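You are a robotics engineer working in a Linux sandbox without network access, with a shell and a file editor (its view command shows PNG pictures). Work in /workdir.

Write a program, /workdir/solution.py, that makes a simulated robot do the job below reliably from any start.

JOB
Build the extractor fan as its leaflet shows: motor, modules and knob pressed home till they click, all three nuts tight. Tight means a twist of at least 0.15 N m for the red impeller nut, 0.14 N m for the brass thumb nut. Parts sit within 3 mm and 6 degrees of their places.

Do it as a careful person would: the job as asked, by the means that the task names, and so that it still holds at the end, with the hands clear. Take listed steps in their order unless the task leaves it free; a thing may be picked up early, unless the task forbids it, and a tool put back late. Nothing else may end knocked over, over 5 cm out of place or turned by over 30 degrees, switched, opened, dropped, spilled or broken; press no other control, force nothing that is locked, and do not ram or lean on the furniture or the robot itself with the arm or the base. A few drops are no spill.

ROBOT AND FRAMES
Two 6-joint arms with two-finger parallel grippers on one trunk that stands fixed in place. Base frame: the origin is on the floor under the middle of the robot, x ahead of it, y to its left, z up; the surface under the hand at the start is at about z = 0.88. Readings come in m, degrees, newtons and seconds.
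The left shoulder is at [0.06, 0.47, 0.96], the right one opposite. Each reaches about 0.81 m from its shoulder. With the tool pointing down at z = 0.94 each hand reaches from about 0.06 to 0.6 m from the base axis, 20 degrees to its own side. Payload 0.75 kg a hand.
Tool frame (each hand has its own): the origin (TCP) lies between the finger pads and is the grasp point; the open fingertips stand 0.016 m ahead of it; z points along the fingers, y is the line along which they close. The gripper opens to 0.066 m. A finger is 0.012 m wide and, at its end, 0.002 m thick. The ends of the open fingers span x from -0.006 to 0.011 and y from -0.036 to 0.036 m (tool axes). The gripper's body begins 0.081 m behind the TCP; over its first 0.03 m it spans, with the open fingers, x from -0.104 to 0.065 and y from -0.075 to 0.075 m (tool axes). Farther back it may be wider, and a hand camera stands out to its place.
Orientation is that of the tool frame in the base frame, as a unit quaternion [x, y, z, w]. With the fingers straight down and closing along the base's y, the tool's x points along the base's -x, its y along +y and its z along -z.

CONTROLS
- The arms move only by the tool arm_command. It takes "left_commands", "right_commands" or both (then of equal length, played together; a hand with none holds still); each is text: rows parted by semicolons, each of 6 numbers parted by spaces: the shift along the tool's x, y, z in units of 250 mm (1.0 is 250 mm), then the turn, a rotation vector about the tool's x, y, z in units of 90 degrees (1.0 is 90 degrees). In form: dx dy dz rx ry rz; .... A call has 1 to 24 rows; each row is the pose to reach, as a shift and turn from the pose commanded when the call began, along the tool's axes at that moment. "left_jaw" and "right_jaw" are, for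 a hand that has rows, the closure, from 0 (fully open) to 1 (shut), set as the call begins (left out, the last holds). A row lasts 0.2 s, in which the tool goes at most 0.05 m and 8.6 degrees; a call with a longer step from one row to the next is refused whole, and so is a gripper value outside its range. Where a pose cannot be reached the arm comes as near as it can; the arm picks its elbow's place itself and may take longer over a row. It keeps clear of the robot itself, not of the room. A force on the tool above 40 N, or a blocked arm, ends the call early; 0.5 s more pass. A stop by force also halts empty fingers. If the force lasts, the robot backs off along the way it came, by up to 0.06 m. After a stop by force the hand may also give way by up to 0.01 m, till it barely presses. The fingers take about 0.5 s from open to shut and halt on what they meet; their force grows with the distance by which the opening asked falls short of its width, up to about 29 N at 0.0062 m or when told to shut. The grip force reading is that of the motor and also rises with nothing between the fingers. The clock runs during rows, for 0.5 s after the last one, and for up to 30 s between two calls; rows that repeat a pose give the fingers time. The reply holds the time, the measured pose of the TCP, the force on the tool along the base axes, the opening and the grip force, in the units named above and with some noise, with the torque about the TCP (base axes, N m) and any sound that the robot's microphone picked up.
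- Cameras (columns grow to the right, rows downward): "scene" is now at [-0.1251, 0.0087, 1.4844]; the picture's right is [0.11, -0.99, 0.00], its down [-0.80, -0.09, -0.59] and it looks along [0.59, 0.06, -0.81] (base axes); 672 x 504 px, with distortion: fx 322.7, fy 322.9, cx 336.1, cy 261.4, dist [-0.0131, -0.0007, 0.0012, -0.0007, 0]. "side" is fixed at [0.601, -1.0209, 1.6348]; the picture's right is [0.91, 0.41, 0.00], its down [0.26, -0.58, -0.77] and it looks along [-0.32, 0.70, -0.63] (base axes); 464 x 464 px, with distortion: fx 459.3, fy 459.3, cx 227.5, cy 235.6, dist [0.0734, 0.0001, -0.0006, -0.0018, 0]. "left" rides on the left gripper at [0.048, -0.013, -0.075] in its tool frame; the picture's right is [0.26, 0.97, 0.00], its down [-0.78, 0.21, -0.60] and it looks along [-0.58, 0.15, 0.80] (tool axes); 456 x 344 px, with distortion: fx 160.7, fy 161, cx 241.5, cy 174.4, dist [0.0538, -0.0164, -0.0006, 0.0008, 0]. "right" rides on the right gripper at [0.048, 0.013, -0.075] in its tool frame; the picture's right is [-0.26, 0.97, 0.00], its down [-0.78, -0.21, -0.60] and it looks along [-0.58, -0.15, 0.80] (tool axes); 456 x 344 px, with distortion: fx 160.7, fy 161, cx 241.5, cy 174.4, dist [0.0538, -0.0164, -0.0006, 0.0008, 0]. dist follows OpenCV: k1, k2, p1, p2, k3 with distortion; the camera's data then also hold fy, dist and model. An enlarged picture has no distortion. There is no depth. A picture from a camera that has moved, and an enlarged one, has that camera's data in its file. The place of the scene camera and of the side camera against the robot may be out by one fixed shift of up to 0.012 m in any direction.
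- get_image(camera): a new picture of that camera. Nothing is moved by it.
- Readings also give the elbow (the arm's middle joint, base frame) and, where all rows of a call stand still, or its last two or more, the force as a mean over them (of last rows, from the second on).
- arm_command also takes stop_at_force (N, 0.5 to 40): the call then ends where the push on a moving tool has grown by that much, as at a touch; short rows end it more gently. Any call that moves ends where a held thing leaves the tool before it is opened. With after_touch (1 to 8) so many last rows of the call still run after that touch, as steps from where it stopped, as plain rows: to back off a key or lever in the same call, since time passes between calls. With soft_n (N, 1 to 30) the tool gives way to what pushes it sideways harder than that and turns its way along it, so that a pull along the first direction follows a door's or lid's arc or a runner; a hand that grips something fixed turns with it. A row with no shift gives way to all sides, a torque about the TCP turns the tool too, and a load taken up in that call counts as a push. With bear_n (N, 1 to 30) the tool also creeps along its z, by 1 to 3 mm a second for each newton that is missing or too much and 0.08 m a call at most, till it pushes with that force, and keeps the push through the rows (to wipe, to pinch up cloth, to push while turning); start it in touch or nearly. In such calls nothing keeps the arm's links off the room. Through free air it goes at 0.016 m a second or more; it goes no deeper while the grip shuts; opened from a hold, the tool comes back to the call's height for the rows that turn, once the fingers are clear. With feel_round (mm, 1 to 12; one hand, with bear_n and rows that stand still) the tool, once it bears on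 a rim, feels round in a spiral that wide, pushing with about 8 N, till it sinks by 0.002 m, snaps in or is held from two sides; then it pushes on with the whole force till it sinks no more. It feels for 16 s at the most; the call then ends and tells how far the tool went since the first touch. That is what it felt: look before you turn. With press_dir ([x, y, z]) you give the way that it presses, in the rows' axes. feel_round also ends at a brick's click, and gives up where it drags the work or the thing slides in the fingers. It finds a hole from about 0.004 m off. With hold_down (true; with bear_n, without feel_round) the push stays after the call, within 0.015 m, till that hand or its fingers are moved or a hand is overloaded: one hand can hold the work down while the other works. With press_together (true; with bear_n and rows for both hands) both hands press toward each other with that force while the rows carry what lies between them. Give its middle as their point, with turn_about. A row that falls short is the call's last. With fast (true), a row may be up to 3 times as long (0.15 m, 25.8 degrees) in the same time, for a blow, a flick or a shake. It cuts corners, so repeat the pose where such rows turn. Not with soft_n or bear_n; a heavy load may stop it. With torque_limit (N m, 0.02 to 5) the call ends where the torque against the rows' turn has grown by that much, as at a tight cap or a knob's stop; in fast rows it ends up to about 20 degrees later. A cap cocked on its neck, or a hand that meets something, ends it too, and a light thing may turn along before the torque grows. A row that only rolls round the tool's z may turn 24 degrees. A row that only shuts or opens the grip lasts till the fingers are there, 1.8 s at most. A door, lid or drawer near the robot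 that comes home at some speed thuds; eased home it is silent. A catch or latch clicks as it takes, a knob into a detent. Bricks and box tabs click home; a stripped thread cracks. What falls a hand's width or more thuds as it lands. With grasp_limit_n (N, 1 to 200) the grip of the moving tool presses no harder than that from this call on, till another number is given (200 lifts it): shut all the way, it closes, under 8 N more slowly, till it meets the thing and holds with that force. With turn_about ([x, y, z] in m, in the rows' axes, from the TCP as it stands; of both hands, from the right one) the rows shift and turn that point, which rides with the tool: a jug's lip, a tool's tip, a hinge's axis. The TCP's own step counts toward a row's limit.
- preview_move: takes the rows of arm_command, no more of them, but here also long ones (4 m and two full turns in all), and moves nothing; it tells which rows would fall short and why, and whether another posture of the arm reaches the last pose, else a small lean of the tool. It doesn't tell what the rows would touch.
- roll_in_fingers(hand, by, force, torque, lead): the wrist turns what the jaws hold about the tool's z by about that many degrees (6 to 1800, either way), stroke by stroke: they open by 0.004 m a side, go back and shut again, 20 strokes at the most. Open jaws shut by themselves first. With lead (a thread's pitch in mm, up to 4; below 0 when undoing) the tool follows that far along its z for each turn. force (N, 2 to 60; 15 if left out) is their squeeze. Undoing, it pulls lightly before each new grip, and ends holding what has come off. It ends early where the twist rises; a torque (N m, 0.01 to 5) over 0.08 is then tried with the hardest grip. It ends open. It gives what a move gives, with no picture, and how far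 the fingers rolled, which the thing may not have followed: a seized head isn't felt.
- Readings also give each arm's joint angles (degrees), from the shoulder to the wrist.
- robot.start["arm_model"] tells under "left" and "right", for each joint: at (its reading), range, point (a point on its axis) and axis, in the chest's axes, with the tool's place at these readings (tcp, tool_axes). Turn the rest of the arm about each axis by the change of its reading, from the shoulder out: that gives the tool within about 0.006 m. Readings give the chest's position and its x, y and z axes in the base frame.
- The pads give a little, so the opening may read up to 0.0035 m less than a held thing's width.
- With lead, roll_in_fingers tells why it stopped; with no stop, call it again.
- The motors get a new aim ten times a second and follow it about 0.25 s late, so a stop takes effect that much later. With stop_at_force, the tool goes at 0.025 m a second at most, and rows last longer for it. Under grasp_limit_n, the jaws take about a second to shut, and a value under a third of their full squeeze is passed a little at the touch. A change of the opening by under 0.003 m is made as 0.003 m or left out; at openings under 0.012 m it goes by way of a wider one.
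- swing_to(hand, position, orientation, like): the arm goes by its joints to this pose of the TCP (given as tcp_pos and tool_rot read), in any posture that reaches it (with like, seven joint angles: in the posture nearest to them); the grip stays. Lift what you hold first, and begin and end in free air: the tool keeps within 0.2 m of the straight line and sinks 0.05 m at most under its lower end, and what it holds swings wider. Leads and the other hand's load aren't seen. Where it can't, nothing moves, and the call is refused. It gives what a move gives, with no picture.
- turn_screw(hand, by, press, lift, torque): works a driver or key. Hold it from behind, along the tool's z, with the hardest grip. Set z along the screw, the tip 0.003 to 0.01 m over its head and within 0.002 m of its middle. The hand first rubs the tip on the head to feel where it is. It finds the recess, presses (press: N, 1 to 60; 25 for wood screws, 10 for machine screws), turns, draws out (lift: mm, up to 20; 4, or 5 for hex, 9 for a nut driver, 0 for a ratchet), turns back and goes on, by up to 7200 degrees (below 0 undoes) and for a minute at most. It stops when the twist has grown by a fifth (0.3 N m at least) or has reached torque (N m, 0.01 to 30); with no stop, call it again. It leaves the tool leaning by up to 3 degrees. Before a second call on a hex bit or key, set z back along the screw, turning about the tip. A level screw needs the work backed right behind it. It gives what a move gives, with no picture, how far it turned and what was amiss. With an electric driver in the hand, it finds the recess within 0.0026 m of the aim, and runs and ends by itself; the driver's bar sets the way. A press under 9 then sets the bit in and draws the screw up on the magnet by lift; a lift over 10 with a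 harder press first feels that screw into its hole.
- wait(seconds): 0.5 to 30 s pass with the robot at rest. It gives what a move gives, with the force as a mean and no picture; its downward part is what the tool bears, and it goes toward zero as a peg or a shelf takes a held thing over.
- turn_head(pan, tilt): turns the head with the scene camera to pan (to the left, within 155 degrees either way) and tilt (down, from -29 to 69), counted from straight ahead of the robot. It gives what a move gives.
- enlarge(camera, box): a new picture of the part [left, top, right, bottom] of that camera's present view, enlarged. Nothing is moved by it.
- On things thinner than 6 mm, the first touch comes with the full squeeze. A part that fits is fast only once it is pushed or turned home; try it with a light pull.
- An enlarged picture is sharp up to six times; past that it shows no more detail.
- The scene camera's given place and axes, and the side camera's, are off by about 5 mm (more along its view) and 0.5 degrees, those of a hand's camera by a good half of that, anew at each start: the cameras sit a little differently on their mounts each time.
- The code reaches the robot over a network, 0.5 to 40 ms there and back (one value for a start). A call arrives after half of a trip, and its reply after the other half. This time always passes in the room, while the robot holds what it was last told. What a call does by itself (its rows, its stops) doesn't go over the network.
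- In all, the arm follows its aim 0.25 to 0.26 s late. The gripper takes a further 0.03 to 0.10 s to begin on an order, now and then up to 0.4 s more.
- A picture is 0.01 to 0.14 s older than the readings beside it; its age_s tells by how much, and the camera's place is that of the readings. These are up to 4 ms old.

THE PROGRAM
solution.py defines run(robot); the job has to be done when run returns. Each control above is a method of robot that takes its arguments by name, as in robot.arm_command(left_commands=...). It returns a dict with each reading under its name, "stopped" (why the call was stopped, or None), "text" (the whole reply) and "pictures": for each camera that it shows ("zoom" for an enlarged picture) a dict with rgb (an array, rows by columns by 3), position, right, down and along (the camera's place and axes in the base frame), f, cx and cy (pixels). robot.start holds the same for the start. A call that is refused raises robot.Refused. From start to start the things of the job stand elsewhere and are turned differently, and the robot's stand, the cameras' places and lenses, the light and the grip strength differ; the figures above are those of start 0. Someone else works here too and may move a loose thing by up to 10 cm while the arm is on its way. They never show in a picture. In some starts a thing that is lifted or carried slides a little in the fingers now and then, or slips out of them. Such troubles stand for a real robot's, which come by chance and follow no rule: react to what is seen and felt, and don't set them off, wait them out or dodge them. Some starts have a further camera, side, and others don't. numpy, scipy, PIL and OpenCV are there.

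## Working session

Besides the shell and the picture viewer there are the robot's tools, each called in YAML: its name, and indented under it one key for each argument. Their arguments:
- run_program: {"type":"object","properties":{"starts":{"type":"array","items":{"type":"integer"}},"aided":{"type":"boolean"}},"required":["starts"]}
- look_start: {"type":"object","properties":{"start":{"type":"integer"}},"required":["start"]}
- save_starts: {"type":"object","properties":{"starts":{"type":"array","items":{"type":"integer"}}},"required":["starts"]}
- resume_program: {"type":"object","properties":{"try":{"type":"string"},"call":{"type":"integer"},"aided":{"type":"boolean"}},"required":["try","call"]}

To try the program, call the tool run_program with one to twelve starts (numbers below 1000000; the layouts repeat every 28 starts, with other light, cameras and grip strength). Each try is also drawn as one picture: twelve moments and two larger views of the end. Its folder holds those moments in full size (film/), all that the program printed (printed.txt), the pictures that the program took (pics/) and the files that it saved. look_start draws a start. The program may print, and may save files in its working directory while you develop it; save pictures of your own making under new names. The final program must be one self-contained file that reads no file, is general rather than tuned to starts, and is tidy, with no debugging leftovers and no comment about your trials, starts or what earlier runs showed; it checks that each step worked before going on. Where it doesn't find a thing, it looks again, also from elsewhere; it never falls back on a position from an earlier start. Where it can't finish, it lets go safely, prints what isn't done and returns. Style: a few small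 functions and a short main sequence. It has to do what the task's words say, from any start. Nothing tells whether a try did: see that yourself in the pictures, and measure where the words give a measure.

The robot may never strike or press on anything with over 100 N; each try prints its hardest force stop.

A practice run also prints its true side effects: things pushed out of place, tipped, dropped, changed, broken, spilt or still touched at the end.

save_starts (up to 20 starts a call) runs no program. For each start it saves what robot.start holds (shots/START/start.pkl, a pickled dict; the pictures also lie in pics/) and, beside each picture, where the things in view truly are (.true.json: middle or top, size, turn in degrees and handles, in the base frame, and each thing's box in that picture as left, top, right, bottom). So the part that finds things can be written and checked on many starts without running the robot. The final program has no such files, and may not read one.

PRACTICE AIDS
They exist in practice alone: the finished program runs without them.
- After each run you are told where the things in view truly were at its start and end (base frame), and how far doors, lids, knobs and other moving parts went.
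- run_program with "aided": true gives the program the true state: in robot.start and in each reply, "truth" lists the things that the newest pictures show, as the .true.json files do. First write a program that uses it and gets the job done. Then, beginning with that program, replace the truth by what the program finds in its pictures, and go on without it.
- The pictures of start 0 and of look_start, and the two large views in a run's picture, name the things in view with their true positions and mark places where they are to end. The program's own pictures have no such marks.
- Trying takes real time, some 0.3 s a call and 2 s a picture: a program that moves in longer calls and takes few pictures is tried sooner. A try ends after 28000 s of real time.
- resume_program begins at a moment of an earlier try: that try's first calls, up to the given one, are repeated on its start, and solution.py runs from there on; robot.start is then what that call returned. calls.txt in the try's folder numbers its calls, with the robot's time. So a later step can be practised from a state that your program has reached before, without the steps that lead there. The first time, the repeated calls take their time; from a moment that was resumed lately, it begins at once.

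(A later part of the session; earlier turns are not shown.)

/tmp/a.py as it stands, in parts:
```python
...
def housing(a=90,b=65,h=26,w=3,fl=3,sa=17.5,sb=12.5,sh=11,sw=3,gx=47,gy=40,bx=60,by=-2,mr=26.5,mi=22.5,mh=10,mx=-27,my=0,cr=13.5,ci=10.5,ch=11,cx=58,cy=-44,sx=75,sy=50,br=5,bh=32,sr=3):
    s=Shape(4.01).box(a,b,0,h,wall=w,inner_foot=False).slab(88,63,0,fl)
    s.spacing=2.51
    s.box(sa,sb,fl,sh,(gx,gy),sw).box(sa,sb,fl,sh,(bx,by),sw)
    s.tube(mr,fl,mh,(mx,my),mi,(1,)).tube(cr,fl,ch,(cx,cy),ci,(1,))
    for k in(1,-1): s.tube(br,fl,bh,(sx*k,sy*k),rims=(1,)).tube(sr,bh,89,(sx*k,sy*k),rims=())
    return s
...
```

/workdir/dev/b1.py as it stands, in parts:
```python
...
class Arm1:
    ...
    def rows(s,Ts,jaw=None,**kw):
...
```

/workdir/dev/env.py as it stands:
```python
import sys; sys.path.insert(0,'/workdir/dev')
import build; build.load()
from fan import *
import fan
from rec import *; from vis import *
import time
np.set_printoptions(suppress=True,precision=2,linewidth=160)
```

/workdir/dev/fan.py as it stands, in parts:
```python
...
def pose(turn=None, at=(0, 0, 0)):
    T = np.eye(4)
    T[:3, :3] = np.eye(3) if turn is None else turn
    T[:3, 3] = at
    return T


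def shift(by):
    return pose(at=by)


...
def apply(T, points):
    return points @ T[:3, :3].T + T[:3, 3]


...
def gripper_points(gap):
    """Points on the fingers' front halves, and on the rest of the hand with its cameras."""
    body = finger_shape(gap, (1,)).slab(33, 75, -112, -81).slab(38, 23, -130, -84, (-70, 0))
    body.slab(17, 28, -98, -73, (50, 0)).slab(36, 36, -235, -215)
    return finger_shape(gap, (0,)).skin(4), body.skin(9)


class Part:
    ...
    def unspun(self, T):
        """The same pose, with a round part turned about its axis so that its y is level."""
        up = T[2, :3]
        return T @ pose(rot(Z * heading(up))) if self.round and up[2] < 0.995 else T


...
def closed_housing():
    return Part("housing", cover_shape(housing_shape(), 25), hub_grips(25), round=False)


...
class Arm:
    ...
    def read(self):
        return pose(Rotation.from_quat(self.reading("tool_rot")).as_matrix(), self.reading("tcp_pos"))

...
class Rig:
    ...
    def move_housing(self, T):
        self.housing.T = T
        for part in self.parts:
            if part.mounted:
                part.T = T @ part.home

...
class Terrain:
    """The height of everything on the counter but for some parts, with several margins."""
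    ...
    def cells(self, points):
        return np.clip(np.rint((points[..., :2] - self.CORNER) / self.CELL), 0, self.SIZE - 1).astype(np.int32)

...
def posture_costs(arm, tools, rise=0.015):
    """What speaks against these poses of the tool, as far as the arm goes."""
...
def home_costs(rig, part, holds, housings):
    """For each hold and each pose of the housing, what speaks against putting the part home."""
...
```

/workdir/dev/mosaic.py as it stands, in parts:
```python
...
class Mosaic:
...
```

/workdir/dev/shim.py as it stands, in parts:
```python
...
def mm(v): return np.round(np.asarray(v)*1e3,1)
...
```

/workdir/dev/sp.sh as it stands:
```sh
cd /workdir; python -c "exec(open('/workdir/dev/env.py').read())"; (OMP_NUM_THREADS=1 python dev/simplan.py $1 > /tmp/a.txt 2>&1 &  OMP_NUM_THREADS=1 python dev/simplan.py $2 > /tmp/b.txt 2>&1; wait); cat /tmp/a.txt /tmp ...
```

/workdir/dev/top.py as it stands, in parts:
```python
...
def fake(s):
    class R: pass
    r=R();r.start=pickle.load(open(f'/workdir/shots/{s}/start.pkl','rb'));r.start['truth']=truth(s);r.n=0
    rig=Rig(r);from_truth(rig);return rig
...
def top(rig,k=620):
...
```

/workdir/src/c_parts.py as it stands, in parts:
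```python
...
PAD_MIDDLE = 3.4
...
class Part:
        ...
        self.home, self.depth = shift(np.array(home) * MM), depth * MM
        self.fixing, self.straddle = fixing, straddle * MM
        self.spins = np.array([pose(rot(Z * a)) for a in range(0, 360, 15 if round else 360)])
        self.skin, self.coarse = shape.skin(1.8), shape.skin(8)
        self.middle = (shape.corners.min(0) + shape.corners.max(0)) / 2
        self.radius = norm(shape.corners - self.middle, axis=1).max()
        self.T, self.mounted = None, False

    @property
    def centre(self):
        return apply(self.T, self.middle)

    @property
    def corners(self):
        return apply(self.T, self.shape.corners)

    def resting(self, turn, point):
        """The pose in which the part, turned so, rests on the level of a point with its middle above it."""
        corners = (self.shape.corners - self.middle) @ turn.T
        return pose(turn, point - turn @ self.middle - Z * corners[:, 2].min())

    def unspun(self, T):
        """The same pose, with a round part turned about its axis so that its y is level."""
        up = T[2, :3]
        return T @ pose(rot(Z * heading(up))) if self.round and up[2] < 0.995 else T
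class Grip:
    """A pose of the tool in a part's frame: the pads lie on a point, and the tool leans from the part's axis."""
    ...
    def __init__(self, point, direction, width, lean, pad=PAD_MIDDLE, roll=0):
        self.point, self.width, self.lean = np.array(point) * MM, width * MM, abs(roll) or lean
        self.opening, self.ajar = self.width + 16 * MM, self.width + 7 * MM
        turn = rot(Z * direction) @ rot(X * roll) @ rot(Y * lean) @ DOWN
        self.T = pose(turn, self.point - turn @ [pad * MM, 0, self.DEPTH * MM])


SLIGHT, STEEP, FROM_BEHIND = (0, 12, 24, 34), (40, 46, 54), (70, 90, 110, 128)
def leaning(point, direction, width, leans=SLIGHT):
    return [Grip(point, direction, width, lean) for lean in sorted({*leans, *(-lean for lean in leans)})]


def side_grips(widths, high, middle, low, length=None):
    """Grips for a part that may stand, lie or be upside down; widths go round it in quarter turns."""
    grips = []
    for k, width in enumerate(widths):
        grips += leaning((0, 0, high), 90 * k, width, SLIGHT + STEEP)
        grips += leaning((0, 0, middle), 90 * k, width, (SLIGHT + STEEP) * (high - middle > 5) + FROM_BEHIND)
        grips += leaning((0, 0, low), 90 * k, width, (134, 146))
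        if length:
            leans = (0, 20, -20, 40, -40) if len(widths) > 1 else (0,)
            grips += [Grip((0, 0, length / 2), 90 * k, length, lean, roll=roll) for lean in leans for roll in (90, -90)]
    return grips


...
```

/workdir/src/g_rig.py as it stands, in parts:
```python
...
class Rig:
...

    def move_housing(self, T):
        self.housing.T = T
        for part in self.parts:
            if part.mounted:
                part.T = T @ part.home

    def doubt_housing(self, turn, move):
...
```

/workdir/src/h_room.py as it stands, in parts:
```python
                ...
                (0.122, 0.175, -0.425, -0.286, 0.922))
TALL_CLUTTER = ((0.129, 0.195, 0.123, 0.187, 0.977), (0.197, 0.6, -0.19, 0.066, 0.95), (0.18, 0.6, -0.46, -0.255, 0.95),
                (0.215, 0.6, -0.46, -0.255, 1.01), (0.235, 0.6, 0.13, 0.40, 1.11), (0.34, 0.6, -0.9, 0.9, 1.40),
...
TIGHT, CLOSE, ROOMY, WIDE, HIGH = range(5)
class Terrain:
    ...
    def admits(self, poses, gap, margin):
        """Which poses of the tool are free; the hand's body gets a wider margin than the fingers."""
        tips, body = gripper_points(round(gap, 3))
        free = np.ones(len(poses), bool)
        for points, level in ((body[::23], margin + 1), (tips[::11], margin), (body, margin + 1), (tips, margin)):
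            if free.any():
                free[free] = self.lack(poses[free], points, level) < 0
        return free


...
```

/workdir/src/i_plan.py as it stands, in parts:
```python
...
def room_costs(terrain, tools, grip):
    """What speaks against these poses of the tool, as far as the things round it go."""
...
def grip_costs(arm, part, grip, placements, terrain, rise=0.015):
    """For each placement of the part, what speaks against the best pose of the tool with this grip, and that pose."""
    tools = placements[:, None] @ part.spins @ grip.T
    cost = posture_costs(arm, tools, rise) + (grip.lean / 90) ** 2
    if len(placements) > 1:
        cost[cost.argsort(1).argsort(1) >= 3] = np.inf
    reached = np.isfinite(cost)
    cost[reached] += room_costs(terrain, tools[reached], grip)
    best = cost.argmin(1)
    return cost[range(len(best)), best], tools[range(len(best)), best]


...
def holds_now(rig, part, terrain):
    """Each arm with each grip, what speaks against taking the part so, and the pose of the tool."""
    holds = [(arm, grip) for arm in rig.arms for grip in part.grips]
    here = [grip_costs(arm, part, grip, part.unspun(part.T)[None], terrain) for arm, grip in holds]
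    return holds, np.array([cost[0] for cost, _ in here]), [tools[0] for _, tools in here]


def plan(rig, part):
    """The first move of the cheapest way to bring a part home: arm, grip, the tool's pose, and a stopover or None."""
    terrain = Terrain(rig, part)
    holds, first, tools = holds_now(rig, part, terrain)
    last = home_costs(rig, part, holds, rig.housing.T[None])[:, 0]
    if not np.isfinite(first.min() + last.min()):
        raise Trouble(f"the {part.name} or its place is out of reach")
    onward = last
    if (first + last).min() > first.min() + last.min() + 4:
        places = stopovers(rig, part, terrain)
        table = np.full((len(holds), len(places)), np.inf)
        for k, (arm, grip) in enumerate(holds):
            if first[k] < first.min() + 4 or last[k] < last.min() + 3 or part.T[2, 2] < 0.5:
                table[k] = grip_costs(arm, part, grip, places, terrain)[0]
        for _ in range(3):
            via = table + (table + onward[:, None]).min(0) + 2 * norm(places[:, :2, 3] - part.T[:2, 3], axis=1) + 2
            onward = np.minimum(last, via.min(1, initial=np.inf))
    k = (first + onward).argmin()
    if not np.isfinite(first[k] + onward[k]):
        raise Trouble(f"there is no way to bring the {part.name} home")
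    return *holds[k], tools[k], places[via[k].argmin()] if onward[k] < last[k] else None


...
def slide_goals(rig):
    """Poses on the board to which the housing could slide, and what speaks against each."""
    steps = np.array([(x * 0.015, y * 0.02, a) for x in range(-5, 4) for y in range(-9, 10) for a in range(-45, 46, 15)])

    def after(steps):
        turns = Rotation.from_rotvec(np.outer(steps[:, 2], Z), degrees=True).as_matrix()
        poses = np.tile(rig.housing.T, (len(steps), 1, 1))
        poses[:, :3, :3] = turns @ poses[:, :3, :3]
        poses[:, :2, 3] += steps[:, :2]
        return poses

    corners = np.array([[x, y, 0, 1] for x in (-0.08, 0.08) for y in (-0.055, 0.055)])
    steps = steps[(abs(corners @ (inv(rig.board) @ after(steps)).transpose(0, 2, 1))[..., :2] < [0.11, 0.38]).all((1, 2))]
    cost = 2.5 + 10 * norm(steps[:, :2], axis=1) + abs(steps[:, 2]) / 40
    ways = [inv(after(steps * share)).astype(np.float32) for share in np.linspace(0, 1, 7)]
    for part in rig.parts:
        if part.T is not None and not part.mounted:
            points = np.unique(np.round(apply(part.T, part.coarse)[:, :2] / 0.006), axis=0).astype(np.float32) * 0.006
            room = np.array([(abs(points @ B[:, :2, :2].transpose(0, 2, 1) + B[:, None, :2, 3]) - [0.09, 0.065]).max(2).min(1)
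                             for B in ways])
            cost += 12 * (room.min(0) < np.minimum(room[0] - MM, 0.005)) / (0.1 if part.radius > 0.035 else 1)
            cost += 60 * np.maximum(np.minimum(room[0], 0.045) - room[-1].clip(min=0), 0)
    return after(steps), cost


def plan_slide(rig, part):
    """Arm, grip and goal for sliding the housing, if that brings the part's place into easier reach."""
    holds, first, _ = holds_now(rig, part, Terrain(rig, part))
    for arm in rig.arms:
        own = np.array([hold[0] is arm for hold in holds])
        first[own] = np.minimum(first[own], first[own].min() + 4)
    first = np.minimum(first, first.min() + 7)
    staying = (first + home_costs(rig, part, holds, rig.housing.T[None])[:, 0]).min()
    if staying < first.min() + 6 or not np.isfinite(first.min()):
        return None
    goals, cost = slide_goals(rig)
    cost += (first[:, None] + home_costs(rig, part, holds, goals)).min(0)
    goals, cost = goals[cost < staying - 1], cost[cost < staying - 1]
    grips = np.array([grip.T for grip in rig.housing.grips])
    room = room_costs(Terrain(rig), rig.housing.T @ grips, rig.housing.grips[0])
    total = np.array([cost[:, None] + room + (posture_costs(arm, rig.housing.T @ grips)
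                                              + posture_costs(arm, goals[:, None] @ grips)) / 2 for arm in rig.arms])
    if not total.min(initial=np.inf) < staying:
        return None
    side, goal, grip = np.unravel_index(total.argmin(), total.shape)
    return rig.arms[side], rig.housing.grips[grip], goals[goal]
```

```bash
cd /workdir
cat > /tmp/d.py <<'EOF'
import sys;exec(open('/workdir/dev/top.py').read().split("if __name__")[0])
def why(rig,p,n=4):
    t=Terrain(rig,p);rows=[]
    for a in rig.arms:
        for g in p.grips:
            T=p.unspun(p.T)@p.spins@g.T;T=T[np.isfinite(posture_costs(a,T))]
            tips,body=gripper_points(round(g.ajar,3))
            for Tk in T:
                l=[];w=[]
                for P,lv in((tips,0),(body,1)):
                    W=apply(Tk,P);c=t.cells(W);d=t.maps[lv][c[:,0],c[:,1]]-W[:,2];l.append(d.max());w.append(W[d.argmax()]-rig.board[:3,3])
                k=np.argmax(l);rows.append((max(l),a.side,g.lean,g.width,('tip','body')[k],mm(w[k]),Tk[:3,2].round(2)))
    for r in sorted(rows,key=lambda r:r[0])[:n]: print('  %.1f'%(r[0]*1e3),*r[1:])
for s,i in((7,5),(12,4),(4,10)):
    rig=fake(s);p=rig.parts[i]
    for q in rig.parts[:i]: q.mounted=True;q.T=rig.housing.T@q.home
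    print(s,p.name,mm(p.centre-rig.board[:3,3]),p.T[:3,2].round(2));why(rig,p)
rig=fake(8)
for q in rig.parts[:9]: q.mounted=True
H=shift([0,-.30,0])@rig.housing.T@pose(rot(Z*30));rig.housing=closed_housing();rig.move_housing(H);p=rig.parts[9]
holds=[(a,p.grips[0]) for a in rig.arms];print(home_costs(rig,p,holds,H[None]),mm((H@p.home)[:3,3]-rig.board[:3,3]))
EOF
python /tmp/d.py
```

```text
7 capacitor [158.  90.   1.] [-0.21  0.98  0.  ]
  23.6 left 90 0.02 body [176.7 119.4  65.4] [ 0.25  0.05 -0.97]
  32.1 left 90 0.02 body [178.4 119.8  56.9] [ 0.  0. -1.]
  34.7 left -90 0.02 body [175.  119.2  54.3] [ 0.25  0.05 -0.97]
  42.4 left -90 0.02 body [187.7 121.9  46.6] [ 0.  0. -1.]
12 humidity module [140.  99.   0.] [-0.98  0.21  0.  ]
  5.0 left 90 0.043000000000000003 body [126.6 132.1  84. ] [-0.  0. -1.]
  14.9 right 90 0.043000000000000003 body [195.3  -1.7  47.1] [ 0.13  0.63 -0.77]
  25.5 right 90 0.043000000000000003 body [194.8  -4.1  36.5] [ 0.16  0.75 -0.64]
  28.0 left 90 0.043000000000000003 body [176.  119.4  61. ] [ 0.  0. -1.]
4 knob [  16. -362.    7.] [0. 0. 1.]
  -2.2 right 24 0.018000000000000002 tip [  27.4 -369.1    2.2] [-0.28 -0.29 -0.91]
  -2.2 right 24 0.018000000000000002 tip [  28.8 -365.9    2.2] [-0.2  -0.36 -0.91]
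  -2.2 right 24 0.018000000000000002 tip [  29.4 -362.5    2.2] [-0.1  -0.39 -0.91]
  -2.2 right 24 0.018000000000000002 tip [  29.1 -359.     2.2] [ 0.01 -0.41 -0.91]
[[inf]
 [inf]] [ -12.8 -364.7   78. ]
```

```bash
cd /workdir; python - <<'EOF'
def sub(path,a,b):
    s=open(path).read();assert a in s,(path,a);open(path,'w').write(s.replace(a,b,1))
p='src/h_room.py'
sub(p,'TALL_CLUTTER = ((0.129, 0.195, 0.123, 0.187, 0.977), (0.197,','TALL_CLUTTER = ((0.131, 0.193, 0.143, 0.167, 0.976), (0.139, 0.185, 0.132, 0.178, 0.976),\n                (0.150, 0.174, 0.124, 0.186, 0.976), (0.197,')
sub(p,'''        for points, level in ((body[::23], margin + 1), (tips[::11], margin), (body, margin + 1), (tips, margin)):''','''        wider = margin + (margin != TIGHT)
        for points, level in ((body[::23], wider), (tips[::11], margin), (body, wider), (tips, margin)):''')
p='src/c_parts.py'
sub(p,'''        grips += leaning((0, 0, middle), 90 * k, width, (SLIGHT + STEEP) * (high - middle > 5) + FROM_BEHIND)
        grips += leaning((0, 0, low), 90 * k, width, (134, 146))
        if length:
            leans = (0, 20, -20, 40, -40) if len(widths) > 1 else (0,)
            grips += [Grip((0, 0, length / 2), 90 * k, length, lean, roll=roll) for lean in leans for roll in (90, -90)]
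''','''        grips += leaning((0, 0, middle), 90 * k, width, (SLIGHT + STEEP) * long + FROM_BEHIND)
        grips += leaning((0, 0, low), 90 * k, width, (78, 90, 102) * long + (134, 146))
        grips += leaning((0, 0, high), 90 * k, width, (78, 90, 102) * long)
        if length:
            leans = (0, 12, -12, 25, -25, 40, -40) if len(widths) > 1 else (0,)
            grips += [Grip((0, 0, length / 2), 90 * k, length, lean, pad, roll)
                      for lean in leans for roll in (90, -90) for pad in ((-1, 8) if long else (PAD_MIDDLE,))]
''')
sub(p,'''    grips = []
    for k, width''','''    grips, long = [], high - middle > 5
    for k, width''')
sub(p,'self.point - turn @ [pad * MM, 0, self.DEPTH * MM])','self.point - turn @ [pad, 0, self.DEPTH + 2 * bool(roll)] * MM)')
p='src/i_plan.py'
sub(p,'''    cost[reached] += room_costs(terrain, tools[reached], grip)
''','''    if reached.any():
        cost[reached] += room_costs(terrain, tools[reached], grip)
''')
sub(p,'''            if first[k] < first.min() + 4 or last[k] < last.min() + 3 or part.T[2, 2] < 0.5:''','''            if first[k] < first.min() + 2.5 or last[k] < last.min() + 3 or part.T[2, 2] < 0.5 and 30 < abs(grip.lean) < 60:''')
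sub(p,'for a in range(-45, 46, 15)])','for a in range(-60, 61, 20)])')
sub(p,'''    steps = steps[(abs(corners @ (inv(rig.board) @ after(steps)).transpose(0, 2, 1))[..., :2] < [0.11, 0.38]).all((1, 2))]
''','''    corners = corners @ (inv(rig.board) @ after(steps)).transpose(0, 2, 1)
    steps = steps[(abs(corners[..., :2]) < [0.11, 0.29]).all((1, 2))]
''')
s=open(p).read()
a=s.index('def plan_slide');b=s.index('    grips = np.array([grip.T for grip in rig.housing.grips])')
s=s[:a]+'''def taking_costs(rig, part, *left_out):
    """Roughly, what speaks against getting a part into each hold, if need be by way of a stopover."""
    holds, first, _ = holds_now(rig, part, Terrain(rig, part, *left_out))
    for arm in rig.arms:
        own = np.array([hold[0] is arm for hold in holds])
        first[own] = np.minimum(first[own], first[own].min() + 4)
    return holds, np.minimum(first, first.min() + 7)[:, None]


def plan_slide(rig, part):
    """Arm, grip and goal for sliding the housing, if that makes the part or its place easier to reach."""
    holds, first = taking_costs(rig, part)
    staying = (first + home_costs(rig, part, holds, rig.housing.T[None])).min()
    if staying < 9:
        return None
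    goals, cost = slide_goals(rig)
    apart = norm(goals[:, :2, 3] - part.centre[:2], axis=1) - norm(rig.housing.T[:2, 3] - part.centre[:2])
    first = np.where(apart > 0.05, taking_costs(rig, part, rig.housing, *rig.mounted)[1], first)
    cost += (first + home_costs(rig, part, holds, goals)).min(0)
    goals, cost = goals[cost < staying - 1], cost[cost < staying - 1]
'''+s[b:]
open(p,'w').write(s)
sub('src/g_rig.py','''    def move_housing(self, T):
        self.housing.T = T
        for part in self.parts:
            if part.mounted:
                part.T = T @ part.home
''','''    @property
    def mounted(self):
        return [part for part in self.parts if part.mounted]

    def move_housing(self, T):
        self.housing.T = T
        for part in self.mounted:
            part.T = T @ part.home
''')
EOF
bash dev/sp.sh "4 2 11" "7 8 12 0" | cut -c1-330
```

```text
4 31s max 7 duct:r0 0.55 | moto:r0 0.55 | impe:r-12 0.55 | red :[r-12 [ 30 -80] 0]r24 r0 0.52 | humi_:{cover}l-110 r40 r-24 0.60 | capa_:l90 l34 r-12 0.58 | time:l34 r-24 0.59 | cove:l-12 r-12 0.54 | bras:[r-12 [  30 -140] 60]r0 0.51 | bras:r0 0.49 | knob:[r-12 [-15  60] 0]r24 0.55
2 20s max 3 duct:r12 0.62 | moto_:r-54 l0 0.54 | impe:r-24 0.62 | red :r-40 l0 0.54 | humi_:r-54 l12 0.57 | capa_:l-78 l34 0.63 | time:l-24 0.61 | cove:l-12 0.56 | bras:[l-12 [ 0 60] 40]FAIL  home first 2.1 kin 283 d [0.85, 0.3] | bras? | knob:r0 l12 0.54
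11 30s max 6 duct:r-24 0.63 | moto_:[r-12 [  15 -120] 20]r40 r0 0.55 | impe:r-12 0.55 | red ? | humi_:l-54 r-24 0.57 | capa_:l78 r34 0.49 | time:l-24 r-12 0.53 | cove:l-12 r-24 0.54 | bras:[r-12 [-15   0] -40]r0 0.50 | bras:[r-12 [-15 -80] 0]r0 0.51 | knob_:r90 l40 r0 0.43
7 24s max 4 duct:r0 0.56 | moto_:l-54 l0 0.52 | impe:r-12 0.56 | red :r-24 l0 0.52 | humi_:l90 l34 l-12 0.54 | capa_:l90 l40 r-12 0.55 | time:l-24 0.58 | cove:l-12 0.54 | bras:[r-12 [ -30 -140] 0]r0 0.51 | bras:r0 0.36 | knob:r0 0.46
8 31s max 8 duct:r-12 0.60 | moto_:r-110 r34 r12 0.60 | impe:r-24 0.60 | red :[r-24 [  15 -160] -20]r0 0.51 | humi_:l54 r-24 0.59 | capa_:{cover}l-134 r46 r-12 0.55 | time:l-24 r-24 0.58 | cove:l12 r-12 0.53 | bras:[r-12 [-45 -40] -60]r0 0.52 | bras:r0 0.44 | knob:r-24 0.47
12 20s max 4 duct:r-12 0.58 | moto_:l-54 l0 0.50 | impe:r-24 0.58 | red :[r0 [   0 -100] 0]r0 0.50 | humi_:l90 l34 r-12 0.46 | capa_:r34 0.40 | time:l0 r-12 0.43 | cove:l-24 0.61 | bras:r0 0.45 | bras:r0 0.52 | knob:r0 0.43
0 20s max 3 duct:r-12 0.58 | moto:r-12 0.58 | impe:r-24 0.58 | red :[r0 [  0 -80] 0]r0 0.51 | humi_:l78 l34 r-12 0.48 | capa_:r46 r0 0.42 | time:l-34 0.65 | cove:l-24 0.60 | bras:r0 0.46 | bras:l0 0.51 | knob:r0 0.44
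```

```bash
cd /workdir && wc -l src/*.py dev/*.py
```

```text
    74 src/a_geom.py
   142 src/b_shape.py
   187 src/c_parts.py
   207 src/d_view.py
    68 src/e_kin.py
   144 src/f_arm.py
    95 src/g_rig.py
   129 src/h_room.py
   184 src/i_plan.py
   128 src/k_hands.py
    51 src/l_nuts.py
    36 dev/b0.py
    35 dev/b1.py
     9 dev/build.py
    32 dev/bundle.py
     9 dev/calls.py
     7 dev/env.py
    21 dev/exp_first.py
  1409 dev/fan.py
    19 dev/fric.py
    42 dev/m1.py
    47 dev/m2.py
    30 dev/mosaic.py
    22 dev/noise.py
    27 dev/noise2.py
    33 dev/noise3.py
    43 dev/rec.py
   114 dev/shim.py
    24 dev/simplan.py
    29 dev/top.py
    20 dev/vis.py
  3417 total
```

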